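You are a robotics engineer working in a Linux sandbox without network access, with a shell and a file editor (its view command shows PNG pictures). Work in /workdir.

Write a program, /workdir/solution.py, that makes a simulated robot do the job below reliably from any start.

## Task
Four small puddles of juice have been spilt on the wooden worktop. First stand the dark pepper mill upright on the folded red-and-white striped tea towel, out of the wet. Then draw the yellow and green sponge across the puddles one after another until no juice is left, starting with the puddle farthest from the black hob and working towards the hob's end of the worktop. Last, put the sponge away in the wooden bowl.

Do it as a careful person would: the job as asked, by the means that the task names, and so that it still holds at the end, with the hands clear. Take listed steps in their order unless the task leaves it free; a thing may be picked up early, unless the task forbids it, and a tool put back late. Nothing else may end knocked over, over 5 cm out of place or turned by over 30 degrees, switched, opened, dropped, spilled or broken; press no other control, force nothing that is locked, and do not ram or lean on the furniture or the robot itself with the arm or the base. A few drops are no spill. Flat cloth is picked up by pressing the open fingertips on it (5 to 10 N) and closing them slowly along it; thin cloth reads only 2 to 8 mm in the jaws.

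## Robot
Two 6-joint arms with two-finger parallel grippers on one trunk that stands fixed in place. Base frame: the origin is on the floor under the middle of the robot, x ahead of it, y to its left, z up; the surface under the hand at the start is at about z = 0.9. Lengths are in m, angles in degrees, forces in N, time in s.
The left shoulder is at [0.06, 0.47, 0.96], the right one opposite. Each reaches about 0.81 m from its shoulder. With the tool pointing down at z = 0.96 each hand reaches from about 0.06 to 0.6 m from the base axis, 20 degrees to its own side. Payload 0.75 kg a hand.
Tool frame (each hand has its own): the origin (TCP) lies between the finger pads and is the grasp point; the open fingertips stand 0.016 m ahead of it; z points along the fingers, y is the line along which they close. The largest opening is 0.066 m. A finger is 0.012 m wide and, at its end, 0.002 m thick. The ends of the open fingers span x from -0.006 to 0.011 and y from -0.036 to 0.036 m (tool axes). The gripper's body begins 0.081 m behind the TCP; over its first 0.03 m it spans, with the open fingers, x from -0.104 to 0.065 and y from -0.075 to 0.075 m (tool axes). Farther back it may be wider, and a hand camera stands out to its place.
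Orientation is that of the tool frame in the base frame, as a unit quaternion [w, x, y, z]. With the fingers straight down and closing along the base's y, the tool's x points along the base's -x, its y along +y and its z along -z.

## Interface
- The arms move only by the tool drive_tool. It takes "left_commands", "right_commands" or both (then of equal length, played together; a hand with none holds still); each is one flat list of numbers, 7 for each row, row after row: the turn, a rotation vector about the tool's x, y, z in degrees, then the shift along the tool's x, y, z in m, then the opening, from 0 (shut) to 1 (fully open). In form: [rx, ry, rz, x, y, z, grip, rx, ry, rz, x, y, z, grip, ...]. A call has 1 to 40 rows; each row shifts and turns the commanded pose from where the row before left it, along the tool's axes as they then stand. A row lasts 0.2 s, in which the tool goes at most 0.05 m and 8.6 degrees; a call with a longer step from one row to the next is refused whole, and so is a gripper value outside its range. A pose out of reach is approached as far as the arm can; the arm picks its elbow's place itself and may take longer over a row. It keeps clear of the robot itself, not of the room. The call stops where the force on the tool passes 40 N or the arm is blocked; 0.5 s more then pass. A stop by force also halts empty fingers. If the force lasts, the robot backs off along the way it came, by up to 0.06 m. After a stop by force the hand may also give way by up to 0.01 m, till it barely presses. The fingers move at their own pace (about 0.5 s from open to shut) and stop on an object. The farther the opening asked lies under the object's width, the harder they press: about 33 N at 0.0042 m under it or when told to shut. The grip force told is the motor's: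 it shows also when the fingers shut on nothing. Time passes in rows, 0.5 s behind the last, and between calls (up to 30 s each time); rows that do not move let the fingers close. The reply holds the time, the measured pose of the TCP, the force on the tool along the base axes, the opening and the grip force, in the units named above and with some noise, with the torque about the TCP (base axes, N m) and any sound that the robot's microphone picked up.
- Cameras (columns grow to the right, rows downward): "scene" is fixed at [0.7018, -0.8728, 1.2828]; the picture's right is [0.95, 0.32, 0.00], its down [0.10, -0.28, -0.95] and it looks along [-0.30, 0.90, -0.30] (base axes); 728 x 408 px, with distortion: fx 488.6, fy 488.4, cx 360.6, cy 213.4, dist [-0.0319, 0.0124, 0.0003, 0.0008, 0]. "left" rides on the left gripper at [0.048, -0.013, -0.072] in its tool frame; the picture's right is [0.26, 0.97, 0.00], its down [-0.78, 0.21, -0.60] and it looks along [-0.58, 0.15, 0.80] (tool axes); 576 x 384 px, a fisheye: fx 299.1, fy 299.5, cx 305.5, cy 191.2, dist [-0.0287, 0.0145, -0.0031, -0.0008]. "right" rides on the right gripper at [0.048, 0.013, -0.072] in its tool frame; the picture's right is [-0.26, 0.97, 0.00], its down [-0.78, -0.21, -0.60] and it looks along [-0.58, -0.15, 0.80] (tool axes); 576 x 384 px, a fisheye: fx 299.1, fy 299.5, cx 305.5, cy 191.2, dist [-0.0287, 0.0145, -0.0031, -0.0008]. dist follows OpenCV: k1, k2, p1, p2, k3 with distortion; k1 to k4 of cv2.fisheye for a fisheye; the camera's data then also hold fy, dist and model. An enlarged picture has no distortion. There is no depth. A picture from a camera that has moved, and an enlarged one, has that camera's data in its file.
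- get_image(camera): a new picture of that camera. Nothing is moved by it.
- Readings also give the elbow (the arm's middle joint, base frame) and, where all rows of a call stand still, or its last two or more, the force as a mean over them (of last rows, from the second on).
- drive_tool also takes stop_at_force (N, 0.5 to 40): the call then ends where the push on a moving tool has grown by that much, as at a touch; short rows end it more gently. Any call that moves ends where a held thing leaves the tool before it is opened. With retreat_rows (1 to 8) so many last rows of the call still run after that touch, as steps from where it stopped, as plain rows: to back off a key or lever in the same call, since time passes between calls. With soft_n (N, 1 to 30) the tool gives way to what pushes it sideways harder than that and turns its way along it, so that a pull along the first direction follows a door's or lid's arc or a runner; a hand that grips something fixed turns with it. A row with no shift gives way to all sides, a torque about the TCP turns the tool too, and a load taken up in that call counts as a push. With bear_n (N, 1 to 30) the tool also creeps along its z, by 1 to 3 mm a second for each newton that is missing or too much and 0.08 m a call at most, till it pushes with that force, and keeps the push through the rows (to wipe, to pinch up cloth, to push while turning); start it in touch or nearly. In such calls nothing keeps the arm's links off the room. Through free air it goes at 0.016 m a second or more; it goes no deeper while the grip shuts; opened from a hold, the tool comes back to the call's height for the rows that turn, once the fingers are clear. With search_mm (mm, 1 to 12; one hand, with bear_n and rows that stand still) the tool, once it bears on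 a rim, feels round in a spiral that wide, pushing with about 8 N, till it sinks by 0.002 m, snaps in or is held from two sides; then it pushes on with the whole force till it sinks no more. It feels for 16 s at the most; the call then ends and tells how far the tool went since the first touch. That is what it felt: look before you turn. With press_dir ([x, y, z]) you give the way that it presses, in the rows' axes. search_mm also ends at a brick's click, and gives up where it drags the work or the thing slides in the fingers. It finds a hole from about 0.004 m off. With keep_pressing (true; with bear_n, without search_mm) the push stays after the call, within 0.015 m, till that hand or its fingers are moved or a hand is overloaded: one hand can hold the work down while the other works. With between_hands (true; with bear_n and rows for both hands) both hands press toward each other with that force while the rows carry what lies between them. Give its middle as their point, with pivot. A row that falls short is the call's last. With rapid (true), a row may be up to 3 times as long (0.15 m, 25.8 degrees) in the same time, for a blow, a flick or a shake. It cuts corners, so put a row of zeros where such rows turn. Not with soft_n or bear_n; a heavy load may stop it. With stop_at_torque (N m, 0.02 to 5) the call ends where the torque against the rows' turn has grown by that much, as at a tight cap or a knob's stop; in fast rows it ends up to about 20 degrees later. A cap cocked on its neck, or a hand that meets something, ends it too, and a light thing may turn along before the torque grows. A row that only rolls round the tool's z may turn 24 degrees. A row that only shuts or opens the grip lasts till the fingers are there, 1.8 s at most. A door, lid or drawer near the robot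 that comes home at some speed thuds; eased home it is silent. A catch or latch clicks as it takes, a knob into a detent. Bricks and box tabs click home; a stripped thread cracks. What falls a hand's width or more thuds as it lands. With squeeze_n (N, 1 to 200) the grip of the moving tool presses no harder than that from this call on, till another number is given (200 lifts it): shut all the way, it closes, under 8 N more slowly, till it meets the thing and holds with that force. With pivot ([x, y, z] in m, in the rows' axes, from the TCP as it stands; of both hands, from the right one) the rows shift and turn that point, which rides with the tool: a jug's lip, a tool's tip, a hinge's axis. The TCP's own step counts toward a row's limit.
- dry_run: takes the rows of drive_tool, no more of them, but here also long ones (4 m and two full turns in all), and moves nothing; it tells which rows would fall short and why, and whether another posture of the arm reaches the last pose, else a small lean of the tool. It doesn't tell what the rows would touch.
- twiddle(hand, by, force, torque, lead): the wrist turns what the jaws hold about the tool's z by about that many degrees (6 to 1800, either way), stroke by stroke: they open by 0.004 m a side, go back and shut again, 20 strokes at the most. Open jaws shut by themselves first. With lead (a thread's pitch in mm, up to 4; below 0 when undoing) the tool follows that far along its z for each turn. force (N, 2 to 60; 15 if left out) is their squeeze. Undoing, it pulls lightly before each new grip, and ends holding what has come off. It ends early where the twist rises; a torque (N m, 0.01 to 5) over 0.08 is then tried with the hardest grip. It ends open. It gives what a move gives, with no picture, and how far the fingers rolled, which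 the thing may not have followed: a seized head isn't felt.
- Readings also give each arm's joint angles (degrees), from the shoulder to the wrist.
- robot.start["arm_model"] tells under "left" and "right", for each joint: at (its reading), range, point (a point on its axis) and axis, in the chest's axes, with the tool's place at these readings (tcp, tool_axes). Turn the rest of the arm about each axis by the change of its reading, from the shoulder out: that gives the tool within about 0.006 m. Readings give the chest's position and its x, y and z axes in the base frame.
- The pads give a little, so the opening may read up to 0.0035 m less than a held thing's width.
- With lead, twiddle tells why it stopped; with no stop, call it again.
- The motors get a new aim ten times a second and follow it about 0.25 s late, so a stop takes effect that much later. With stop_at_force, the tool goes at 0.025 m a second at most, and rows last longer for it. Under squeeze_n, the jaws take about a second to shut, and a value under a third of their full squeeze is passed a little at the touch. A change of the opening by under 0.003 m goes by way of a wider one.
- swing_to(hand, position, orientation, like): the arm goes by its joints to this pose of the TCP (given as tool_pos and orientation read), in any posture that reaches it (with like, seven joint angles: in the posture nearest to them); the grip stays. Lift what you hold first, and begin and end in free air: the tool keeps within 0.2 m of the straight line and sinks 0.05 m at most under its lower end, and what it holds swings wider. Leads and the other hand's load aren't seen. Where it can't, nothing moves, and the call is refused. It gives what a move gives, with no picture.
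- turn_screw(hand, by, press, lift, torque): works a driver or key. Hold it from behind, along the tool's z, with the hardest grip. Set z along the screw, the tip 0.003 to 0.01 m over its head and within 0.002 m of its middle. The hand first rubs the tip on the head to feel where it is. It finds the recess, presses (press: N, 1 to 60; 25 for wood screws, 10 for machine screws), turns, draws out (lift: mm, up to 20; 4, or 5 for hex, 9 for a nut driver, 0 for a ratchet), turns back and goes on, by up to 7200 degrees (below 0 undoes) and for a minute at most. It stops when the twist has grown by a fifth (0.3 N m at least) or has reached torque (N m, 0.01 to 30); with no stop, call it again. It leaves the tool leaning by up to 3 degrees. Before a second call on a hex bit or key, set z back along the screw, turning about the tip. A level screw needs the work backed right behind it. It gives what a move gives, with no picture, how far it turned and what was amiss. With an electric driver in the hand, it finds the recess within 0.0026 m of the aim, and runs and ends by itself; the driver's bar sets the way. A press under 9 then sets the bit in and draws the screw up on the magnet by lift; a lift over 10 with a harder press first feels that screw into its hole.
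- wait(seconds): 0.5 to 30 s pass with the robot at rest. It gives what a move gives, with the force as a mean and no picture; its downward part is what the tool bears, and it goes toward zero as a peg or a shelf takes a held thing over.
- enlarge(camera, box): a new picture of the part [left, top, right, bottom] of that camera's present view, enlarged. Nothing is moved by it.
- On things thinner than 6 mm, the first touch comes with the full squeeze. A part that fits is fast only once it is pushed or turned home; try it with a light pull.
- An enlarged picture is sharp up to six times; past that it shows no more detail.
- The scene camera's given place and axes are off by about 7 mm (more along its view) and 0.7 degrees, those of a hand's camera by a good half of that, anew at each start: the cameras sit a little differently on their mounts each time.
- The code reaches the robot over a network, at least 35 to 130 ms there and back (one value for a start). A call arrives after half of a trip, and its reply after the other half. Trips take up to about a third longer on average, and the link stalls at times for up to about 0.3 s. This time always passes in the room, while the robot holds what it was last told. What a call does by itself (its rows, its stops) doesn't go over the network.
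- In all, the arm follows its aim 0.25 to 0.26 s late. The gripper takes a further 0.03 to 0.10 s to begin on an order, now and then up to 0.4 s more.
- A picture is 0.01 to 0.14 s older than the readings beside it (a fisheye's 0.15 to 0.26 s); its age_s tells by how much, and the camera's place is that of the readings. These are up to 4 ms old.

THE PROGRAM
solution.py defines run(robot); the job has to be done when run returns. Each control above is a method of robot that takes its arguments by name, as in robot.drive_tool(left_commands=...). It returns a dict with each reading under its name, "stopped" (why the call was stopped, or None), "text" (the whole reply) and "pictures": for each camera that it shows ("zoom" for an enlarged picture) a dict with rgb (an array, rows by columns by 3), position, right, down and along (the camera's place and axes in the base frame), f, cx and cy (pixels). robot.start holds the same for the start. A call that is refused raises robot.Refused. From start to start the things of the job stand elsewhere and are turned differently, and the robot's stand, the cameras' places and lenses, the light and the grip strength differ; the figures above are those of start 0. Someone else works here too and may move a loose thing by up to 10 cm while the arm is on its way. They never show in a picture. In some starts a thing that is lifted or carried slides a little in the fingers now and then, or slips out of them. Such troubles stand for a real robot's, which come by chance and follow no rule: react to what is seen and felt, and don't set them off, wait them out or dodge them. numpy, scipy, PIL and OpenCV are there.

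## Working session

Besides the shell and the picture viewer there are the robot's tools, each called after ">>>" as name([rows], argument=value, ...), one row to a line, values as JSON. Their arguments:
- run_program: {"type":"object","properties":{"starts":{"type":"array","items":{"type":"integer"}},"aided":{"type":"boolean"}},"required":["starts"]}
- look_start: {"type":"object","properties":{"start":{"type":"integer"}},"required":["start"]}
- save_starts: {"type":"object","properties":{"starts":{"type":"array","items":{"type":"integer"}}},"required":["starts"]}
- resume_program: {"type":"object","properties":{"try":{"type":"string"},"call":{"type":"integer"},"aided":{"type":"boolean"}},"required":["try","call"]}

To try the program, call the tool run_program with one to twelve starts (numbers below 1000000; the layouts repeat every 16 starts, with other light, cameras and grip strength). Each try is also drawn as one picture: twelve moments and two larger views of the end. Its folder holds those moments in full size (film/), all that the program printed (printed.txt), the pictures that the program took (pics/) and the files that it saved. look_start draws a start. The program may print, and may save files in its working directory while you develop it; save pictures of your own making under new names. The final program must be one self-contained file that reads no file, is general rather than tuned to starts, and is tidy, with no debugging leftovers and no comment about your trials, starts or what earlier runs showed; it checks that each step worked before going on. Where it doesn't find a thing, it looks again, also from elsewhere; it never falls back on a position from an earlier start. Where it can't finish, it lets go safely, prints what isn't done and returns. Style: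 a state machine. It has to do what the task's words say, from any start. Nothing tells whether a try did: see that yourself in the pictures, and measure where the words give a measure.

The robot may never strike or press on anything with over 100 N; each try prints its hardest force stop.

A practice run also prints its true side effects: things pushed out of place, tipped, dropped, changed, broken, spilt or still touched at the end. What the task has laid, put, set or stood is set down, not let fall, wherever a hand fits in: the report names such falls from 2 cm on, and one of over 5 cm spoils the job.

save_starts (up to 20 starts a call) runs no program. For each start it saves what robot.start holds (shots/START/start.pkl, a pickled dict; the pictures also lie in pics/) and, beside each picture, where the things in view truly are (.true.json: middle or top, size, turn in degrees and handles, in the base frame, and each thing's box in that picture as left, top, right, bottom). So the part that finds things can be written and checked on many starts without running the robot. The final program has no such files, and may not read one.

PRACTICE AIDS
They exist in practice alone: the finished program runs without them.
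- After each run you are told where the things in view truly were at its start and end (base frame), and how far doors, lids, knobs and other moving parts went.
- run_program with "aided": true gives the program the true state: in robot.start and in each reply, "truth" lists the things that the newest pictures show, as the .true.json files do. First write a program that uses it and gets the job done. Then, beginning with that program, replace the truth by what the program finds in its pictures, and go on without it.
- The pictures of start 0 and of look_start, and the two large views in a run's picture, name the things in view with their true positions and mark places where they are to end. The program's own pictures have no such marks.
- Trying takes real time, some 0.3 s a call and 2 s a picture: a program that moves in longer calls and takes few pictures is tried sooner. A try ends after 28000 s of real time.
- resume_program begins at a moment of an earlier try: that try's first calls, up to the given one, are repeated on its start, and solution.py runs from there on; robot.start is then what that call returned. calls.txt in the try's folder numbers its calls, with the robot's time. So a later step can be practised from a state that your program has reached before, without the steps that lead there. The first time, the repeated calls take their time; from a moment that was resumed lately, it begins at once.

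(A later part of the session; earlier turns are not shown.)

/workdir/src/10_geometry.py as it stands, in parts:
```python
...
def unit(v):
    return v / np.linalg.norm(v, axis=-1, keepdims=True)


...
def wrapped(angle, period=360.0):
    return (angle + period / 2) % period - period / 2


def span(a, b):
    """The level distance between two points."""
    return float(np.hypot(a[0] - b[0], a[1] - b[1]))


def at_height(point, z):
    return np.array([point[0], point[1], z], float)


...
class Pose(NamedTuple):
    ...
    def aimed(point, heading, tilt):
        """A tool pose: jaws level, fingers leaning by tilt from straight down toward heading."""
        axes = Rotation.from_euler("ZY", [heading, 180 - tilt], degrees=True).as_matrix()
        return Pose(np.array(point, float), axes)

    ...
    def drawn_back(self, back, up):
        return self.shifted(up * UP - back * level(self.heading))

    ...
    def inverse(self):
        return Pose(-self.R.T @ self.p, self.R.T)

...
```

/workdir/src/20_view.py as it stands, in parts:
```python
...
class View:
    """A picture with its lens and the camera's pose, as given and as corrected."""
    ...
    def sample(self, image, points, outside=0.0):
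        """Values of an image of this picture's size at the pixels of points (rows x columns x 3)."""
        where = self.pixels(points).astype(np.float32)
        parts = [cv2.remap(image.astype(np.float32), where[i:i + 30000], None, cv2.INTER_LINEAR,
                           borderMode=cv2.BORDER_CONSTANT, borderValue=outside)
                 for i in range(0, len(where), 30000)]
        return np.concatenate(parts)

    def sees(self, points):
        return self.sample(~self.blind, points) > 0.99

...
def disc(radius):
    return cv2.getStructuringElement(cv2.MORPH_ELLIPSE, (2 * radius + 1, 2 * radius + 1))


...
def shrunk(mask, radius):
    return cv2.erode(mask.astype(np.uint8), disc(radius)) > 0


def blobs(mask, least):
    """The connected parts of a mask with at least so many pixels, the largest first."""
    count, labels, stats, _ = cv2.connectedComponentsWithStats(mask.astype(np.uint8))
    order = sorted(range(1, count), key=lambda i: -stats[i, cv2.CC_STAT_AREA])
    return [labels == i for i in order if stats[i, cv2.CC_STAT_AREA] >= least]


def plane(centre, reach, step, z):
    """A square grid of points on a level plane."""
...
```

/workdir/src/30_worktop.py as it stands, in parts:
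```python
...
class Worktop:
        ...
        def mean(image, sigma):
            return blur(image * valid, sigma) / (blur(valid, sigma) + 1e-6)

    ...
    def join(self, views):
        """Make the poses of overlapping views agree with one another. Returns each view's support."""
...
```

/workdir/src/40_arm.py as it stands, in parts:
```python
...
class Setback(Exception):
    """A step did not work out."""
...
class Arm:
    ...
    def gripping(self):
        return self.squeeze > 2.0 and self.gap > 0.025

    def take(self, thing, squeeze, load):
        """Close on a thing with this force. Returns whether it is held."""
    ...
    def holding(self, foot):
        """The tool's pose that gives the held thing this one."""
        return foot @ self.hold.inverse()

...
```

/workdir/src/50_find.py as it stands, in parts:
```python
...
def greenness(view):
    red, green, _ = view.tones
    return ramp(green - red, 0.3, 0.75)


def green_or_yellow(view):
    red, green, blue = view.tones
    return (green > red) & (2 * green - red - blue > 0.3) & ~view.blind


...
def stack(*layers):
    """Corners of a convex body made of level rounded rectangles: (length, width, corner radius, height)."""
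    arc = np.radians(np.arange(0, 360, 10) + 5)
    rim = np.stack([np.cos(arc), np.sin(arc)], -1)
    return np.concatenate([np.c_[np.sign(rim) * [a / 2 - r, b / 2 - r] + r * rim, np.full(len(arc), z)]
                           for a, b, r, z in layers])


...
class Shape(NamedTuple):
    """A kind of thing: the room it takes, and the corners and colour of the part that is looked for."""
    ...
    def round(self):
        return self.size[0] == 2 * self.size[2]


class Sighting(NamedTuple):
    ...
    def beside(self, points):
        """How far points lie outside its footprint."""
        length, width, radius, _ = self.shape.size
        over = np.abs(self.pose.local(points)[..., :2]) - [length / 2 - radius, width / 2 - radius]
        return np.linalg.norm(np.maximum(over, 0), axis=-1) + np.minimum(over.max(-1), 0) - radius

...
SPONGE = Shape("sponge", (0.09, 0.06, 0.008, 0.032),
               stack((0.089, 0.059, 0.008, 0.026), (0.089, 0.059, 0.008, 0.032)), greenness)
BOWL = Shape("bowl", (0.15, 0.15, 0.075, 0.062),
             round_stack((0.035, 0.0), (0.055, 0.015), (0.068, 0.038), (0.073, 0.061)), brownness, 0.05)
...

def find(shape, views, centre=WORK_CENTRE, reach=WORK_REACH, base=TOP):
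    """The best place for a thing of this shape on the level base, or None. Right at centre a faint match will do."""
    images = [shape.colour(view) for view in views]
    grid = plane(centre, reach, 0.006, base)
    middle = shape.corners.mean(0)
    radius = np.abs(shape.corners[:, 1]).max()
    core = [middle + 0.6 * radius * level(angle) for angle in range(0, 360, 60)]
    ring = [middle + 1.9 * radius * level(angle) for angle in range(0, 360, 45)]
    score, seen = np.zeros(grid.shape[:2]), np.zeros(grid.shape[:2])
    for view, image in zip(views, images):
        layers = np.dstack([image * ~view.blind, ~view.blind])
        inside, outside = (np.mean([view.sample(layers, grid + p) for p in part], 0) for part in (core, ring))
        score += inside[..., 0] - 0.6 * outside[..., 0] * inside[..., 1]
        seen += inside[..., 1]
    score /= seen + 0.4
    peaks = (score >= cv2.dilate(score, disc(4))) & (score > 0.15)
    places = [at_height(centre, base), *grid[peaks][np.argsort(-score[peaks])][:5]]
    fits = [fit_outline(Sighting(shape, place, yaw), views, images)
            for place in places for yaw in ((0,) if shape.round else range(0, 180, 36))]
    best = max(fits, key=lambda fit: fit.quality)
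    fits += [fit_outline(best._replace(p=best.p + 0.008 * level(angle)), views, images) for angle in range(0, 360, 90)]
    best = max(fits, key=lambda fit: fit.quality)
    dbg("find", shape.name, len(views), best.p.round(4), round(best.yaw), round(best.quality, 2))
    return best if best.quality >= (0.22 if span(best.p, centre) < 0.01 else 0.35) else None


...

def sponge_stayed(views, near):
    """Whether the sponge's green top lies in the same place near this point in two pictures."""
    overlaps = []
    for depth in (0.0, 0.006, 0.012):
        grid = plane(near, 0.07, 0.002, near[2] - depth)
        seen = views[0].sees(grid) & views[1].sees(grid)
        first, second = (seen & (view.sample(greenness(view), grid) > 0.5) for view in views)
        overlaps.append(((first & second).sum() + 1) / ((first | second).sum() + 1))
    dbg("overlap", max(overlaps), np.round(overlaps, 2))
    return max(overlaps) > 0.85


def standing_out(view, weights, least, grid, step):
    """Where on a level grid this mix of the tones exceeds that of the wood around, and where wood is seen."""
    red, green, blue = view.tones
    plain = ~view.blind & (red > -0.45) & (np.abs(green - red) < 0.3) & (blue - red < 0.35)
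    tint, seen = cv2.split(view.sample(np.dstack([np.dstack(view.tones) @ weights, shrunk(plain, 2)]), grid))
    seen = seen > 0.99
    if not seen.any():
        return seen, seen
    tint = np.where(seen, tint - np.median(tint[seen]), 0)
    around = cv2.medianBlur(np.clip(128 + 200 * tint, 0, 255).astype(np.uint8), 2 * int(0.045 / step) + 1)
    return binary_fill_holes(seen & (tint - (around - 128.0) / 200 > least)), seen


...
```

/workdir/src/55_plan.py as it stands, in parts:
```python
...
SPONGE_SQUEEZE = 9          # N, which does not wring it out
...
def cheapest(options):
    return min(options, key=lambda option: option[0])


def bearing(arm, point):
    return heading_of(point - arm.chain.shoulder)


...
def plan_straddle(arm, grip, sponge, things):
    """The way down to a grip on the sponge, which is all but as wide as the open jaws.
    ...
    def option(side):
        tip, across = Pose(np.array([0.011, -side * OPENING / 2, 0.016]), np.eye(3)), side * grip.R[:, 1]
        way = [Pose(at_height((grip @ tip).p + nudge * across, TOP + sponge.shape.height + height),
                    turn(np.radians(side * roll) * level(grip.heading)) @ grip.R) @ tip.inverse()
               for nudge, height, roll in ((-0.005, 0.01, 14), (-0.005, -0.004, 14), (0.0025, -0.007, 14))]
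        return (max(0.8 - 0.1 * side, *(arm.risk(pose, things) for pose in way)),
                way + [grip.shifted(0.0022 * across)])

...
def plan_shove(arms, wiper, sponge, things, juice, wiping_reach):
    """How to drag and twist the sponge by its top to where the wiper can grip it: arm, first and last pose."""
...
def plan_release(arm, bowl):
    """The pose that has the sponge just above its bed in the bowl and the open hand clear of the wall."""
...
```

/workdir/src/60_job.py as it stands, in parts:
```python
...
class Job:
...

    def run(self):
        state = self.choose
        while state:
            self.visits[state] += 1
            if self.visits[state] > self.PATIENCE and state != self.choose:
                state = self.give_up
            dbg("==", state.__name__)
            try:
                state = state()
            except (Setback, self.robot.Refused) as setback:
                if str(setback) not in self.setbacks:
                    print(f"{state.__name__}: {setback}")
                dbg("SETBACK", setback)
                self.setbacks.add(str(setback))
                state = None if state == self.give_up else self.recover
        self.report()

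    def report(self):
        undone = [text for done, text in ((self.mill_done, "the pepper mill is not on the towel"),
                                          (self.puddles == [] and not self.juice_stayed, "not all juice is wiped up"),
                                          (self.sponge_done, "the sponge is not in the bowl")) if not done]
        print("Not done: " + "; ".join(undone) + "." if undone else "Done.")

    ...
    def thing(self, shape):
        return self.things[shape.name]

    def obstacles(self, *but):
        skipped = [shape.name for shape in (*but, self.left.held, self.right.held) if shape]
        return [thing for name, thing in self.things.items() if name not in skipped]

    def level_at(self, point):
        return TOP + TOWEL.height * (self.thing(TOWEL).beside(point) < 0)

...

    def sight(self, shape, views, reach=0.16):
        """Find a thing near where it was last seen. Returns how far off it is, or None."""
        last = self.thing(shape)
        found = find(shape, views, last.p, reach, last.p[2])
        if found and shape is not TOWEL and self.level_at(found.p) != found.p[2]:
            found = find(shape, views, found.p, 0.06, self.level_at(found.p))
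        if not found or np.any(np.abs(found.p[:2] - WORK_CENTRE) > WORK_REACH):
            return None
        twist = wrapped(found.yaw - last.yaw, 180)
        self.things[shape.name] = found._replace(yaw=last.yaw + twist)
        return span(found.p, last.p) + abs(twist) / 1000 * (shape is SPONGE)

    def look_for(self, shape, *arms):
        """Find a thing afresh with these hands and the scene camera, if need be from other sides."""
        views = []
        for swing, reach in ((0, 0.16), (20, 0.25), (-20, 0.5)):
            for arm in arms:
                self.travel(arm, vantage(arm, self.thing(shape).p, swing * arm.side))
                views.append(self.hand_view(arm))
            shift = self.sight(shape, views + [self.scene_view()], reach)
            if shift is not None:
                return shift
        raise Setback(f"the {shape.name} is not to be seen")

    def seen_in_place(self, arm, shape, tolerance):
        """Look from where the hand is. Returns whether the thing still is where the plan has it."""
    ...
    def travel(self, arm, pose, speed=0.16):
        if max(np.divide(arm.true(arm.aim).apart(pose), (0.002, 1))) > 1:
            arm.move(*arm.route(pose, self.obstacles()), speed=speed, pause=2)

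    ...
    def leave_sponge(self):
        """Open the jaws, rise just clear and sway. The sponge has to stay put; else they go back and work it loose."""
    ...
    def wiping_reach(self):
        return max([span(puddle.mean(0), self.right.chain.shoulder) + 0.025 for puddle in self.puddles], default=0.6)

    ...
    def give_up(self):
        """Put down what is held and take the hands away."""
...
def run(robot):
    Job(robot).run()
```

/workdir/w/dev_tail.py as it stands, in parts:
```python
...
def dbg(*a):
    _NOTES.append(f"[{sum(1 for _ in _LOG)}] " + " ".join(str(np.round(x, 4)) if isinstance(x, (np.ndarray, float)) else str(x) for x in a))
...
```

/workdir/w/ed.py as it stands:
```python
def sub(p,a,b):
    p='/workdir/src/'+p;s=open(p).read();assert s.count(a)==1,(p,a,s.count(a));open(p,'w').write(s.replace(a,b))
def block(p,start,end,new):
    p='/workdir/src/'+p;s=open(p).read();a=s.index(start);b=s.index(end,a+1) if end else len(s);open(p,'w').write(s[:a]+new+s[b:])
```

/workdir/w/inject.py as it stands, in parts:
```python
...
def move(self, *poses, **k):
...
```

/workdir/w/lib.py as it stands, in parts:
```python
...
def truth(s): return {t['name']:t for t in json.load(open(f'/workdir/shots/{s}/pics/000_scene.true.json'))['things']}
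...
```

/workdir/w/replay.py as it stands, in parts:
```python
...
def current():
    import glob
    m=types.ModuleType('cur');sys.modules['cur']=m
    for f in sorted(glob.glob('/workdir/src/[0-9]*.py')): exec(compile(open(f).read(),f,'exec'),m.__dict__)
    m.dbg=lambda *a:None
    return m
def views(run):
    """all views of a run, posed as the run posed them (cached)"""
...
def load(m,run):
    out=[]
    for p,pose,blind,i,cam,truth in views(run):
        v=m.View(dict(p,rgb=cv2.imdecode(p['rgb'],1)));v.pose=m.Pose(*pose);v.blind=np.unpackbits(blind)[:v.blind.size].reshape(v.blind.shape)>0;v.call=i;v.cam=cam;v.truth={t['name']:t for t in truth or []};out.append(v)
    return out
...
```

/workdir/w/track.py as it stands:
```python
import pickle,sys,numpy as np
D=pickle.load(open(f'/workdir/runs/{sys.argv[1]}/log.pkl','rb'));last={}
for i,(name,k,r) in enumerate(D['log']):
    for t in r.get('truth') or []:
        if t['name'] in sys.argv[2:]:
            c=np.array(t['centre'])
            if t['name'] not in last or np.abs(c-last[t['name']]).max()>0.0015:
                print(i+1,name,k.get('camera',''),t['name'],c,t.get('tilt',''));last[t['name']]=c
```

View /workdir/w/a.png

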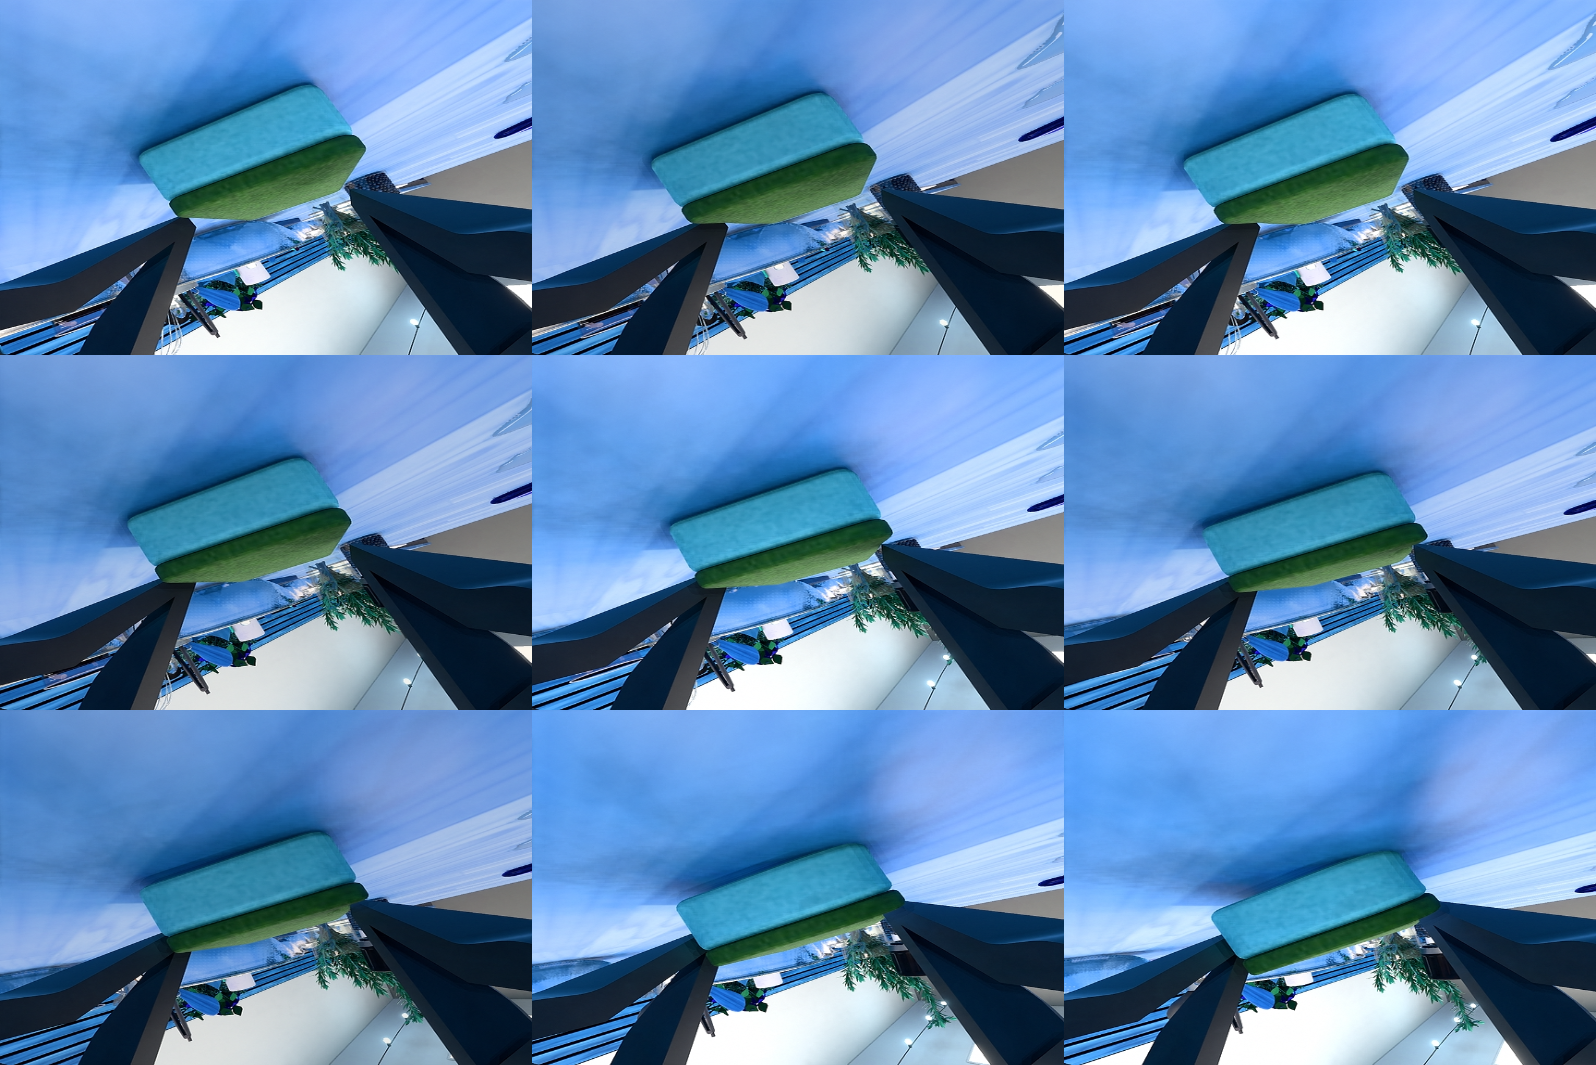

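```bash
cd /workdir/w; cat replay.py | head -30; cat > t_sway.py <<'E'
import glob,re,pickle,os,sys,numpy as np,cv2
exec(''.join(open(f).read() for f in sorted(glob.glob('../src/[0-5]*.py')))); dbg=lambda *a:None
for d in sorted(glob.glob('../runs/0[23]*')):
    if not os.path.exists(d+'/notes.txt') or d<'../runs/022': continue
    L=[(int(m.group(1)),float(m.group(2))) for m in re.finditer(r'\[(\d+)\] overlap (\S+)',open(d+'/notes.txt').read())]
    if not L: continue
    log=pickle.load(open(d+'/log.pkl','rb'))['log']; out=[]
    for c,ov in L:
        ms=[]
        for i in (c-3,c-1):
            p=log[i][2]['pictures'].get('right')
            if p is None: break
            v=View(dict(p,rgb=cv2.imdecode(p['rgb'],1))); ms.append(green_or_yellow(v))
        if len(ms)==2:
            a,b=[np.any(blobs(shrunk(m,2),1)[:1],0) for m in ms]
            out.append(f"{ov:.2f}/{(a&b).sum()/(a|b).sum():.2f}")
    print(d[8:],*out)
E
python3 t_sway.py
```

```text
import pickle,cv2,sys,types,numpy as np
def unpack(r):
    r=dict(r);r['pictures']={k:dict(v,rgb=cv2.imdecode(v['rgb'],1)) for k,v in r.get('pictures',{}).items()};return r
class Done(BaseException): pass
class Replay:
    class Refused(Exception): pass
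    def __init__(s,run):
        D=pickle.load(open(f'/workdir/runs/{run}/log.pkl','rb'));s.start=unpack(D['start']);s.log=D['log'];s.i=0;s.truth=None
    def __getattr__(s,name):
        def call(**k):
            if s.i>=len(s.log) or s.log[s.i][0]!=name: raise Done(f'{s.i} {name}')
            s.i+=1;r=unpack(s.log[s.i-1][2])
            if r.get('truth'): s.truth={t['name']:t for t in r['truth']}
            return r
        return call
def module(path):
    m=types.ModuleType('sol');sys.modules['sol']=m;exec(compile(open(path).read(),path,'exec'),m.__dict__);return m
def current():
    import glob
    m=types.ModuleType('cur');sys.modules['cur']=m
    for f in sorted(glob.glob('/workdir/src/[0-9]*.py')): exec(compile(open(f).read(),f,'exec'),m.__dict__)
    m.dbg=lambda *a:None
    return m
def views(run):
    """all views of a run, posed as the run posed them (cached)"""
    import os
    f=f'/workdir/runs/{run}/views.pkl'
    if not os.path.exists(f):
        m=module(f'/workdir/runs/{run}/solution.py');V=[];init=m.View.__init__;r=Replay(run)
        def spy(s,p): init(s,p);V.append((s,p,r.i))
025_start1005 0.95/0.57
025_start1012 0.94/0.55
025_start1017 0.98/0.59
025_start1059 0.98/0.55
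026_start1000 0.97/0.53
026_start1009 0.95/0.55
026_start1014 0.98/0.55
027_start1003 0.70/1.00 0.69/1.00 0.98/0.59
028_start1003 0.97/0.55 0.97/0.54 0.95/0.54 0.99/0.49 0.96/0.53
028_start1010 0.95/0.50 0.97/0.49 0.95/0.54 0.74/0.95 0.73/0.95 0.94/0.55 0.95/0.53
028_start204 0.97/0.55 0.99/0.54 0.97/0.57 0.97/0.54 0.97/0.56
029_start1010 0.94/0.54 0.96/0.54 0.94/0.51 0.96/0.55
029_start1021 0.20/0.82 0.89/0.81 0.98/0.53 0.97/0.52 0.95/0.55
029_start1031 0.97/0.54 0.96/0.53 0.94/0.53 0.95/0.53
029_start204 0.96/0.55 0.98/0.52 0.97/0.55 0.96/0.54 0.96/0.53
030_start1003 0.98/0.54 0.97/0.51 0.96/0.53 0.96/0.54
030_start1010 0.60/0.61 0.61/0.92 0.66/0.89 0.45/0.78 0.94/0.50 0.96/0.54 0.78/0.84 0.77/0.84 0.72/0.97 0.72/0.83 0.96/0.51 0.97/0.49 0.94/0.48
030_start1021 0.94/0.55 0.94/0.56 0.94/0.52 0.97/0.57
030_start1031 0.95/0.56 0.97/0.57 0.99/0.56 0.95/0.56 0.99/0.56
030_start204 0.60/0.62 0.98/0.56 0.96/0.52 0.94/0.56 0.75/0.98 0.78/0.98 0.97/0.54 0.96/0.57
031_start1003 0.94/0.54 0.96/0.55 0.95/0.51 0.95/0.55
031_start1010 0.71/0.82 0.69/0.82 0.93/0.42 0.97/0.54 0.95/0.50 0.94/0.55
031_start1021 0.69/0.95 0.75/0.95 0.95/0.53 0.98/0.57 0.97/0.57 0.97/0.57
031_start1031 0.97/0.53 0.96/0.53 0.48/0.98 0.50/0.98 0.64/0.97 0.62/0.97 0.56/0.99 0.58/0.99 0.62/0.97 0.59/0.97 0.60/0.99 0.60/0.99 0.66/0.98 0.59/0.98 0.85/0.88
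031_start204 0.97/0.54 0.97/0.54 0.97/0.57 0.99/0.53
032_start1003 0.95/0.49 0.99/0.54
032_start1010 0.97/0.56 0.64/0.90 0.63/0.90 0.97/0.51 0.59/0.98 0.61/0.99 0.95/0.54 0.96/0.51 0.62/0.88 0.66/0.95 0.95/0.51
032_start1031 0.63/0.92 0.71/0.93 0.97/0.58 0.98/0.57 0.97/0.62 0.98/0.54 0.98/0.56
032_start204 0.98/0.54 0.96/0.61 1.00/0.99
```

```bash
cd /workdir/w; cat > /tmp/p.py <<'E'
from ed import *
block('50_find.py','def sponge_stayed','def standing_out','''def sponge_stayed(views, near):
    """Whether between two pictures the sponge has kept its place near this point, and not ridden with the camera."""
    def overlap(first, second):
        return (np.sum(first & second) + 1) / (np.sum(first | second) + 1)

    def on_level(depth):
        grid = plane(near, 0.07, 0.002, near[2] - depth)
        seen = views[0].sees(grid) & views[1].sees(grid)
        return overlap(*(seen & (view.sample(greenness(view), grid) > 0.5) for view in views))

    in_picture = overlap(*(np.any(blobs(shrunk(green_or_yellow(view), 2), 1)[:1], 0) for view in views))
    dbg("overlap", max(map(on_level, (0.0, 0.006, 0.012))), in_picture)
    return in_picture < 0.7 and max(map(on_level, (0.0, 0.006, 0.012))) > 0.85


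''')
sub('55_plan.py','''((-0.005, 0.01, 14), (-0.005, -0.004, 14), (0.0025, -0.007, 14))]''','''((-0.004, 0.01, 13), (-0.004, -0.005, 13),
                                           (0.0, -0.006, 11), (0.005, -0.007, 0))]''')
sub('55_plan.py','0.0022 * across','0.0042 * across')
E
PYTHONPATH=. python3 /tmp/p.py; cat > entry.py <<'E'

# ---- entry experiment (development only)
_rng = np.random.default_rng()
def _truth(job):
    t = job.robot.truth["sponge"]; return np.array(t["centre"])
def grip_sponge(self):
    arm, hold, _ = self.plan
    arm.move((self.thing(SPONGE).pose @ hold).drawn_back(0.045, 0.05), speed=0.08, pause=2)
    if not self.seen_in_place(arm, SPONGE, 0.01):
        return self.approach_sponge
    way = plan_straddle(arm, self.thing(SPONGE).pose @ hold, self.thing(SPONGE), self.obstacles(SPONGE))
    grip = self.plan = way[-1]
    across = unit(at_height(way[2].p - way[1].p, 0)); across = grip.R[:, 1] * np.sign(across @ grip.R[:, 1])
    lags, log = [], []
    c0 = _truth(self)
    for i, pose in enumerate(way):
        arm.move(pose, speed=0.03)
        d = _truth(self) - c0
        if i: log.append(f"[{(arm.pose.p - pose.p) @ across * 1000:.1f} {(arm.pose.p - pose.p)[2] * 1000:.1f} > {d @ across * 1000:.0f} {d[2] * 1000:.0f}]")
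        lags.append(arm.pose.p[2] - pose.p[2])
    dbg("ENTRY", "TIPPED" if d[2] > 0.0015 else "clean", round((lags[-1] - lags[1]) * 1000, 1), round(grip.heading), round(grip.tilt), round(float(across @ grip.R[:, 1])), *log)
    if self.visits[self.grip_sponge] >= 10:
        return None
    if lags[-1] > lags[1] + 0.0035:
        self.leave_sponge()
        raise Setback("a finger caught on the sponge's edge")
    if not arm.take(self.thing(SPONGE)._replace(p=(grip @ hold.inverse()).p), SPONGE_SQUEEZE, 0.01):
        return None
    arm.move(grip.drawn_back(0.005, 0.02), speed=0.04)
    point = np.array([_rng.uniform(0.5, 0.56), _rng.uniform(-0.1, 0.0), TOP])
    while self.thing(BOWL).beside(point) < 0.11: point[1] += 0.01
    self.plan = arm.holding(Sighting(SPONGE, point, bearing(arm, point) + _rng.uniform(-25, 15)).pose)
    return self.regrip_sponge
Job.grip_sponge = grip_sponge
_survey = Job.survey
def survey(self):
    nxt = _survey(self); self.mill_done = True
    return nxt
Job.survey = survey
E
cat > es.sh <<'E'
cd /workdir; for f in runs/$1*/notes.txt; do echo "$f: $(grep ENTRY $f | awk '{printf "%s%s ", substr($3,1,1), $4}') | sways $(grep overlap $f | awk '{printf "%.1f ", $4}')"; grep "TIPPED\|SETBACK\|Error" $f | cut -c1-200 | cut -d' ' -f2- | uniq; done
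E
chmod +x es.sh; cd ..; cat src/[0-9]*.py w/entry.py w/dev_tail.py > solution.py
```

```text
(no output)
```

>>> run_program(starts=[1010,1021,1031,204], aided=true)

```text
start 1010: the program ran to its end; ended at 479 s after 278 calls; force stops 0; side effects: sponge is still touched; picture: runs/034_start1010/film.png
truly, at the start (base frame, m): pepper mill middle [0.582, 0.272, 0.937], turned -40.0 degrees; folded tea towel middle [0.314, 0.436, 0.908], turned 119.0 degrees; sponge middle [0.534, 0.118, 0.916]; wooden bowl middle [0.508, -0.27, 0.931], turned 150.0 degrees; kitchen scale tare button middle [0.534, -0.525, 0.919], slid to -0.0 (shut 0.0, open 0.002); head of the pepper mill middle [0.582, 0.272, 1.004], turned to 0.0 degrees (shut 0.0, open 360.0); tied bunch of rosemary middle [0.659, 0.323, 1.055], turned -89.0 degrees; kitchen scale middle [0.62, -0.47, 0.909], turned -90.0 degrees; ramekin middle [0.57, -0.66, 0.923], turned -90.0 degrees
truly, at the end (base frame, m): pepper mill middle [0.582, 0.272, 0.937], turned -40.0 degrees; folded tea towel middle [0.314, 0.436, 0.908], turned 119.0 degrees; sponge middle [0.534, -0.074, 0.917]; wooden bowl middle [0.508, -0.27, 0.931], turned 150.0 degrees; front white chopping board middle [0.843, -0.225, 0.904], turned -90.0 degrees; top of the pepper mill middle [0.582, 0.272, 0.972], turned -40.0 degrees; head of the pepper mill middle [0.582, 0.272, 1.004], turned to 0.0 degrees (shut 0.0, open 360.0); kitchen scale middle [0.62, -0.47, 0.909], turned -90.0 degrees; big steel bowl of curd cheese middle [0.823, 0.194, 0.942], turned -90.0 degrees; steel bowl of chopped herbs middle [0.94, -0.031, 0.935], turned -90.0 degrees; faceted glass middle [0.672, 0.313, 0.948], turned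 -40.0 degrees; sprig of rosemary middle [0.815, -0.387, 0.909], turned 2.0 degrees; kitchen scale tare button middle [0.534, -0.525, 0.919], slid to -0.0 (shut 0.0, open 0.002); tied bunch of rosemary middle [0.659, 0.323, 1.055], turned -89.0 degrees
truly, parts that move: kitchen scale tare button slides from 0 (shut) to 2 (open) mm: -0 at the start, -0 to -0 on the way, -0 at the end; head of the pepper mill turns from 0 (shut) to 360 (open) degrees: 0 at the start, 0 to 0 on the way, 0 at the end
grip_sponge: a finger caught on the sponge's edge
Not done: not all juice is wiped up; the sponge is not in the bowl.

start 1021: the program ran to its end; ended at 518 s after 281 calls; force stops 0; side effects: sponge is still touched; picture: runs/034_start1021/film.png
truly, at the start (base frame, m): pepper mill middle [0.632, 0.272, 0.937], turned -40.0 degrees; folded tea towel middle [0.385, 0.37, 0.908], turned -49.0 degrees; sponge middle [0.617, 0.036, 0.916]; wooden bowl middle [0.635, -0.222, 0.931], turned -81.0 degrees; kitchen scale tare button middle [0.584, -0.525, 0.919], slid to -0.0 (shut 0.0, open 0.002); ramekin middle [0.62, -0.66, 0.923], turned -90.0 degrees; kitchen scale middle [0.67, -0.47, 0.909], turned -90.0 degrees
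truly, at the end (base frame, m): pepper mill middle [0.632, 0.272, 0.937], turned -40.0 degrees; folded tea towel middle [0.385, 0.37, 0.908], turned -49.0 degrees; sponge middle [0.553, -0.052, 0.916]; wooden bowl middle [0.635, -0.222, 0.931], turned -81.0 degrees; top of the pepper mill middle [0.632, 0.272, 0.972], turned -40.0 degrees; head of the pepper mill middle [0.632, 0.272, 1.004], turned to 0.0 degrees (shut 0.0, open 360.0); front white chopping board middle [0.893, -0.225, 0.904], turned -90.0 degrees; faceted glass middle [0.722, 0.313, 0.948], turned -40.0 degrees; big steel bowl of curd cheese middle [0.873, 0.194, 0.942], turned -90.0 degrees; kitchen scale middle [0.67, -0.47, 0.909], turned -90.0 degrees; tied bunch of rosemary middle [0.709, 0.323, 1.055], turned -89.0 degrees
truly, parts that move: kitchen scale tare button slides from 0 (shut) to 2 (open) mm: -0 at the start, -0 to -0 on the way, -0 at the end; head of the pepper mill turns from 0 (shut) to 360 (open) degrees: 0 at the start, 0 to 0 on the way, 0 at the end
grip_sponge: a finger caught on the sponge's edge
Not done: not all juice is wiped up; the sponge is not in the bowl.

start 1031: the program ran to its end; ended at 478 s after 280 calls; force stops 0; side effects: sponge is still touched; picture: runs/034_start1031/film.png
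truly, at the start (base frame, m): pepper mill middle [0.582, 0.222, 0.937], turned -40.0 degrees; folded tea towel middle [0.423, 0.383, 0.908], turned 159.0 degrees; sponge middle [0.577, -0.051, 0.916]; wooden bowl middle [0.585, -0.23, 0.931], turned -90.0 degrees
truly, at the end (base frame, m): pepper mill middle [0.582, 0.222, 0.937], turned -40.0 degrees; folded tea towel middle [0.423, 0.383, 0.908], turned 159.0 degrees; sponge middle [0.56, -0.006, 0.916]; wooden bowl middle [0.585, -0.23, 0.931], turned -90.0 degrees; head of the pepper mill middle [0.582, 0.222, 1.004], turned to 0.0 degrees (shut 0.0, open 360.0); faceted glass middle [0.672, 0.263, 0.948], turned -40.0 degrees; big steel bowl of curd cheese middle [0.823, 0.144, 0.942], turned -90.0 degrees; tied bunch of rosemary middle [0.659, 0.273, 1.055], turned -89.0 degrees; front white chopping board middle [0.843, -0.275, 0.904], turned -90.0 degrees; steel bowl of chopped herbs middle [0.94, -0.081, 0.935], turned -90.0 degrees; tablespoon in the cheese middle [0.903, 0.22, 0.966], turned -144.0 degrees
truly, parts that move: kitchen scale tare button slides from 0 (shut) to 2 (open) mm: -0 at the start, -0 to -0 on the way, -0 at the end; head of the pepper mill turns from 0 (shut) to 360 (open) degrees: 0 at the start, 0 to 0 on the way, 0 at the end
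grip_sponge: a finger caught on the sponge's edge
Not done: not all juice is wiped up; the sponge is not in the bowl.

start 204: the program ran to its end; ended at 429 s after 242 calls; force stops 0; side effects: sponge is still touched; picture: runs/034_start204/film.png
truly, at the start (base frame, m): pepper mill middle [0.582, 0.222, 0.937], turned -40.0 degrees; folded tea towel middle [0.38, 0.301, 0.908], turned 75.0 degrees; sponge middle [0.63, 0.003, 0.916]; wooden bowl middle [0.564, -0.306, 0.931], turned -41.0 degrees
truly, at the end (base frame, m): pepper mill middle [0.582, 0.222, 0.937], turned -40.0 degrees; folded tea towel middle [0.38, 0.301, 0.908], turned 75.0 degrees; sponge middle [0.504, -0.027, 0.918]; wooden bowl middle [0.564, -0.306, 0.931], turned -41.0 degrees; top of the pepper mill middle [0.582, 0.222, 0.972], turned -40.0 degrees; head of the pepper mill middle [0.582, 0.222, 1.004], turned to 0.0 degrees (shut 0.0, open 360.0); faceted glass middle [0.672, 0.263, 0.948], turned -40.0 degrees; tied bunch of rosemary middle [0.659, 0.273, 1.055], turned -89.0 degrees; big steel bowl of curd cheese middle [0.823, 0.144, 0.942], turned -90.0 degrees; front white chopping board middle [0.843, -0.275, 0.904], turned -90.0 degrees
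truly, parts that move: head of the pepper mill turns from 0 (shut) to 360 (open) degrees: 0 at the start, 0 to 0 on the way, 0 at the end; kitchen scale tare button slides from 0 (shut) to 2 (open) mm: -0 at the start, -0 to -0 on the way, -0 at the end
grip_sponge: a finger caught on the sponge's edge
Not done: not all juice is wiped up; the sponge is not in the bowl.
```

```bash
cd /workdir; w/es.sh 034
```

```text
runs/034_start1010/notes.txt: c0.3 c0.1 c-0.1 c-0.2 c0.7 c0.8 c0.2 c-0.5 T4.0 c1.4  | sways 0.5 0.4 0.5 0.7 0.9 0.8 0.8 0.5 0.5 0.5 1.0 1.0 0.5 0.5 1.0 1.0 0.6 
ENTRY TIPPED 4.0 42 38 1 [-1.1 -2.4 > 0 0] [0.1 -0.6 > 0 0] [-0.5 -0.2 > 4 0] [-1.3 1.7 > 3 3]
SETBACK a finger caught on the sponge's edge
runs/034_start1021/notes.txt: c0.1 T2.8 c2.1 c4.4 c0.4 c3.5 c0.1 c0.5 c0.4 c2.2  | sways 0.9 0.9 0.8 0.9 0.6 0.6 0.6 0.5 0.5 0.6 0.6 0.9 0.9 1.0 1.0 0.6 0.6 
ENTRY TIPPED 2.8 54 46 1 [-1.7 -0.5 > 0 0] [-1.1 -1.2 > 0 0] [1.0 0.3 > 6 0] [0.6 2.3 > 4 2]
SETBACK a finger caught on the sponge's edge
runs/034_start1031/notes.txt: T4.6 c0.1 c1.3 c1.1 c0.7 c0.0 c0.4 c1.2 c0.7 c0.7  | sways 1.0 1.0 0.6 1.0 1.0 1.0 1.0 0.6 0.5 0.8 0.6 0.6 0.6 0.6 0.6 0.6 0.6 0.5 
ENTRY TIPPED 4.6 60 46 1 [-2.1 -4.1 > 0 0] [-1.4 -0.8 > 0 0] [-1.0 -0.4 > 4 0] [-1.3 0.5 > 3 2]
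SETBACK a finger caught on the sponge's edge
runs/034_start204/notes.txt: c0.7 c-0.1 c1.1 c0.5 c0.7 c-0.2 c0.2 c1.9 T4.3 T3.3  | sways 0.6 0.5 0.6 0.6 0.6 0.6 0.6 1.0 1.0 0.5 0.5 
ENTRY TIPPED 4.3 29 46 1 [-0.3 -2.7 > 0 0] [0.8 -1.5 > 0 0] [1.2 0.3 > 6 0] [1.1 1.6 > 5 2]
SETBACK a finger caught on the sponge's edge
ENTRY TIPPED 3.3 27 46 1 [-0.1 -2.2 > 0 0] [1.0 0.2 > 0 0] [0.7 -0.1 > 4 0] [0.4 1.1 > 3 2]
```

```bash
cd /workdir/w; cat > /tmp/p.py <<'E'
from ed import *
sub('55_plan.py','0.0042 * across','0.0058 * across')
sub('40_arm.py','self.gap > 0.025','self.gap > 0.01')
# tumbled sponge
sub('50_find.py','''BOWL = Shape(''','''TUMBLED_SPONGES = [Shape("sponge", (0.09, width, 0.008, height),
                         stack((0.089, width, 0.006, 0.002), (0.089, width, 0.006, height)), green_or_yellow)
                   for width, height in ((0.06, 0.032), (0.032, 0.06))]     # upside down, and on its side
BOWL = Shape(''')
sub('50_find.py','''    peaks = (score >= cv2.dilate(score, disc(4))) & (score > 0.15)
''','''    peaks = (score >= cv2.dilate(score, disc(4))) & (score > 0.15) & within_reach(grid)
''')
sub('50_find.py','''    return best if best.quality >= (0.22 if span(best.p, centre) < 0.01 else 0.35) else None
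''','''    return best if within_reach(best.p) and best.quality >= (0.22 if span(best.p, centre) < 0.01 else 0.35) else None
''')
sub('50_find.py','''def find(shape''','''def within_reach(points):
    return np.all(np.abs(points[..., :2] - WORK_CENTRE) < WORK_REACH, -1)


def find(shape''')
E
PYTHONPATH=. python3 /tmp/p.py; cat > t_side.py <<'E'
import replay,numpy as np,cv2,sys
m=replay.current()
m.dbg=lambda *a:print('   ',*a)
V=replay.views('027_start1010')
print([ (v[2]) for v in V][-30:])
E
sed -n 30,50p replay.py; ./brief.sh 027_start1010 | cut -c1-900; python3 track.py 027_start1010 sponge | tail -4
```

```text
        def spy(s,p): init(s,p);V.append((s,p,r.i))
        m.View.__init__=spy;m._LOG=r.log
        try: m._run(r)
        except Done as e: print('diverged',e)
        except Exception as e: print('exc',repr(e))
        pickle.dump([(dict(p,rgb=cv2.imencode('.png',p['rgb'])[1]),tuple(v.pose),np.packbits(v.blind),i,r.log[i-1][1].get('camera'),r.log[i-1][2].get('truth')) for v,p,i in V if i>0 and r.log[i-1][0] in('get_image','enlarge')],open(f,'wb'))
    return pickle.load(open(f,'rb'))
def load(m,run):
    out=[]
    for p,pose,blind,i,cam,truth in views(run):
        v=m.View(dict(p,rgb=cv2.imdecode(p['rgb'],1)));v.pose=m.Pose(*pose);v.blind=np.unpackbits(blind)[:v.blind.size].reshape(v.blind.shape)>0;v.call=i;v.cam=cam;v.truth={t['name']:t for t in truth or []};out.append(v)
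    return out
if __name__=='__main__':
    for r in sys.argv[1:]: views(r)
#### 027_start1010: wipe: the sponge slipped out of the fingers|grip_sponge: the grip missed the sponge|approach_sponge: the sponge is not to be seen|Not done: not all juice is wiped up; the sponge is not in the bowl.|
2:SURVEY mill.73 towel.54 s.92 bowl.81 27:A_MILL mill.68 30:GRIP_MILL mill.61 dz0.24 took0.0558/24.7 37:CARRY_MILL !INJECTED drop carry_mill [0.5884 SLID53/1.5 towel.69 90:PLACE_MILL 103:CHECK_MILL towel.42 mill.66 106:A_SP plan2.772r s.95 109:SHOVE_SP s.86 s.97 119:A_SP plan0.220r s.82 121:GRIP_SP s.89 dz-0.2 took0.0435/7.1 132:WIPE !INJECTED drop wipe [0.5047 0.023 !the s slipped out of the fi 137:RECOVER s.89 142:A_SP plan0.0r s.87 144:GRIP_SP s.9 dz1.73 took0.0223/7.3 !the grip missed the s 153:RECOVER 155:A_SP plan0.0r s.06 s.0 s.0 s.64 !the s is not to be seen 166:RECOVER 166:A_SP plan0.0r s.08 s.0 s.0 s.63 !the s is not to be seen 177:RECOVER 177:A_SP plan0.0r s.07 s.0 s.0 s.68 !the s is not to be seen 188:RECOVER 188:A_SP plan0.0r s.06 s.0 s.0 s.65 !the s is not to be seen 199:RECOVER 199:A_SP plan0.0r s.06 s.0 s.0 s.66 !the s is not to be seen 210:RECOVER 210:A_SP plan0.0r s.09 
150 drive_tool  sponge [0.53  0.022 0.93 ] 
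151 drive_tool  sponge [0.531 0.034 0.933] 
152 drive_tool  sponge [0.533 0.03  0.933] 
154 drive_tool  sponge [0.536 0.028 0.933] 
```

```bash
cd /workdir/w; cat > t_side.py <<'E'
import replay,numpy as np,cv2,sys
m=replay.current()
m.dbg=lambda *a:None
V=[v for v in replay.load(m,'027_start1010') if 118<v.call<170]
def t(vs):
    out=[]
    for s in [m.SPONGE]+m.TUMBLED_SPONGES:
        f=m.find(s,vs,np.array([0.53,0.02,0.9]),0.16)
        out.append(f and (f.p[:2].round(3).tolist(),round(f.yaw%180),round(f.quality,2)))
    print([(v.call,v.cam) for v in vs],vs[0].truth.get('sponge',{}).get('centre'),*out)
for v in V: t([v])
t([v for v in V if v.call>156 and v.cam=='right'][:2]+[v for v in V if v.call>156 and v.cam=='scene'][:1])
E
python3 t_side.py
```

```text
carry_mill: the pepper mill slipped out of the fingers
diverged 44 get_imageTraceback (most recent call last):
  File "/workdir/w/t_side.py", line 12, in <module>
    t([v for v in V if v.call>156 and v.cam=='right'][:2]+[v for v in V if v.call>156 and v.cam=='scene'][:1])
    ~^^^^^^^^^^^^^^^^^^^^^^^^^^^^^^^^^^^^^^^^^^^^^^^^^^^^^^^^^^^^^^^^^^^^^^^^^^^^^^^^^^^^^^^^^^^^^^^^^^^^^^^^^
  File "/workdir/w/t_side.py", line 8, in t
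    f=m.find(s,vs,np.array([0.53,0.02,0.9]),0.16)
  File "/workdir/src/50_find.py", line 181, in find
    fits = [fit_outline(Sighting(shape, place, yaw), views, images)
            ~~~~~~~~~~~^^^^^^^^^^^^^^^^^^^^^^^^^^^^^^^^^^^^^^^^^^^^
  File "/workdir/src/50_find.py", line 146, in fit_outline
    rows = np.concatenate(rows)
ValueError: need at least one array to concatenate
```

```bash
cd /workdir/w; rm -f ../runs/027_start1010/views.pkl; cat inject.py binj.sh; cat > /tmp/p.py <<'E'
from ed import *
block('60_job.py','    def sight(','    def look_for','''    def sight(self, shape, views, reach=0.16):
        """Find a thing near where it was last seen. Returns how far off it is, or None."""
        last = self.thing(shape)

        def search(form):
            found = find(form, views, last.p, reach, last.p[2])
            if found and shape is not TOWEL and self.level_at(found.p) != found.p[2]:
                found = find(form, views, found.p, 0.06, self.level_at(found.p))
            return found

        found = search(shape)
        if shape is SPONGE and not (found and found.quality > 0.6):
            for other in filter(None, map(search, TUMBLED_SPONGES)):
                if other.quality > (found.quality + 0.25 * (found.shape is SPONGE) if found else 0.45):
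                    found = other
        if not found:
            return None
        twist = wrapped(found.yaw - last.yaw, 180)
        self.things[shape.name] = found._replace(yaw=last.yaw + twist)
        return span(found.p, last.p) + abs(twist) / 1000 * (shape is SPONGE)

''')
block('60_job.py','    def run(self):','    def report','''    def run(self):
        state = self.choose
        while state:
            self.visits[state] += 1
            dbg("==", state.__name__)
            try:
                state = state()
            except (Setback, self.robot.Refused) as setback:
                if str(setback) not in self.setbacks:
                    print(f"{state.__name__}: {setback}")
                dbg("SETBACK", setback)
                self.setbacks[str(setback)] += 1
                state = self.recover if self.setbacks[str(setback)] < self.RETRIES else None
                if not state:
                    self.give_up()
            if state != self.choose and self.visits[state] >= self.PATIENCE:
                state = self.give_up
        self.report()

''')
E

```

```text
# ---- fault injection (development only)
_rng = np.random.default_rng()
_survey, _move = Job.survey, Arm.move
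def survey(self):
    nxt = _survey(self)
    if "stale" in MODE:
        for name, t in self.things.items():
            self.things[name] = t._replace(p=t.p + _rng.uniform(0.06, 0.1) * level(_rng.uniform(0, 360)), yaw=t.yaw + _rng.uniform(-20, 20))
            dbg("stale", name, self.things[name].p - t.p)
    global _JOB
    _JOB = self
    return nxt
Job.survey = survey
_JOB = None
_todo = {k: int(_rng.integers(*v)) for k, v in dict(carry_mill=(2, 10), wipe=(1, 12), stow_sponge=(1, 3)).items() if k in MODE}
def move(self, *poses, **k):
    import sys
    f, names = sys._getframe(), set()
    while f: names.add(f.f_code.co_name); f = f.f_back
    for key in list(_todo):
        if key in names and self.held:
            _todo[key] -= 1
            if _todo[key] <= 0 and self.pose.p[2] > TOP + 0.04:
                del _todo[key]
                dbg("SETBACK INJECTED drop", key, self.pose.p)
                for g in (1.0, 1.0, 0.0, 0.0):
                    self.robot.drive_tool(**{self.name + "_commands": [0, 0, 0, 0, 0, 0, g]})
    return _move(self, *poses, **k)
Arm.move = move
#!/bin/bash
cd /workdir; (cat src/[0-9]*.py; echo "MODE = '$1'"; cat w/inject.py w/dev_tail.py) > solution.py; python3 -m py_compile solution.py
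```

```bash
cd /workdir/w; python3 - <<'E'
s=open('/tmp/p.py').read()
s=s[:s.index("block('60_job.py','    def run(self):'")]
s+='''
sub('60_job.py',"""        for _ in range(4):
            release = plan_release(arm, self.thing(BOWL))
            above = Pose(at_height(release.p, TOP + BOWL.height + 0.062), release.R)
            self.travel(arm, above.drawn_back(0.1, 0), 0.1)
            if self.look_for(BOWL, self.left) < 0.012:
                break
        else:
            raise Setback("the bowl is not seen in one place")
        release = plan_release(arm, self.thing(BOWL))
        dbg("release", release.p, release.heading, release.tilt)
        arm.move(Pose(at_height(release.p, above.p[2]), release.R), speed=0.08)
        arm.move(release, speed=0.04, pause=1)
""","""        waiting = plan_release(arm, self.thing(BOWL)).drawn_back(0.15, 0)
        self.travel(arm, waiting, 0.1)
        if self.look_for(BOWL, self.left) > 0.012:
            return self.stow_sponge
        release = plan_release(arm, self.thing(BOWL))
        dbg("release", release.p, release.heading, release.tilt)
        above = Pose(at_height(release.p, TOP + BOWL.height + 0.062), release.R)
        arm.move(above.drawn_back(0.14, 0), above, speed=0.08)
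        arm.move(release, speed=0.04, pause=1)
""")
sub('60_job.py',"""                if lost:
                    self.look_for(lost, arm)
""","""                if lost and arm is self.right and not self.puddles:
                    return self.check_sponge
                if lost:
                    self.look_for(lost, arm)
""")
sub('60_job.py',"""            arm.move(rest.drawn_back(0, 0.028), rest, Pose.aimed(rest.p, rest.heading + twist, rest.tilt), rest,
                     speed=0.04)
""","""            pressed = Pose.aimed(rest.p - 0.005 * UP, rest.heading + twist, rest.tilt)
            arm.move(rest.drawn_back(0, 0.028), rest, pressed, rest, speed=0.04)
""")
sub('60_job.py',"""        if risk > min(0.9 + 0.08 * self.shoves, 1.15):
            juice = [puddle.mean(0) for puddle in self.puddles]
            arm, first, last = plan_shove(self.arms, self.right, sponge, things, juice, self.wiping_reach())
""","""        if risk > min(0.9 + 0.08 * self.shoves, self.WORST_RISK):
            juice = [puddle.mean(0) for puddle in self.puddles]
            shove = plan_shove(self.arms, self.right, sponge, things, juice, self.wiping_reach())
            if not shove and risk > self.WORST_RISK:
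                self.look_for(SPONGE, *self.arms)
                raise Setback("the sponge is out of reach")
            arm, first, last = shove or (arm, first, last)
""")
sub('60_job.py',"self.WORST_RISK):","WORST_RISK):")
sub('60_job.py',"self.WORST_RISK:","WORST_RISK:")
sub('55_plan.py',"""    if not options:
        raise Setback("the sponge is out of reach")
    return cheapest(options)[1:]""","""    return cheapest(options)[1:] if options else None""")
sub('55_plan.py',"and risk < 1.15:","and risk < WORST_RISK:")
sub('55_plan.py',"SHOVING_GAP = 0.042\\n","SHOVING_GAP = 0.042\\nWORST_RISK = 1.15           # of a pose that is still tried\\n")
'''
open('/tmp/p.py','w').write(s)
E
PYTHONPATH=. python3 /tmp/p.py; cd ..; cat src/[0-9]*.py w/entry.py w/dev_tail.py > solution.py; python3 -m py_compile solution.py
```

```text
(no output)
```

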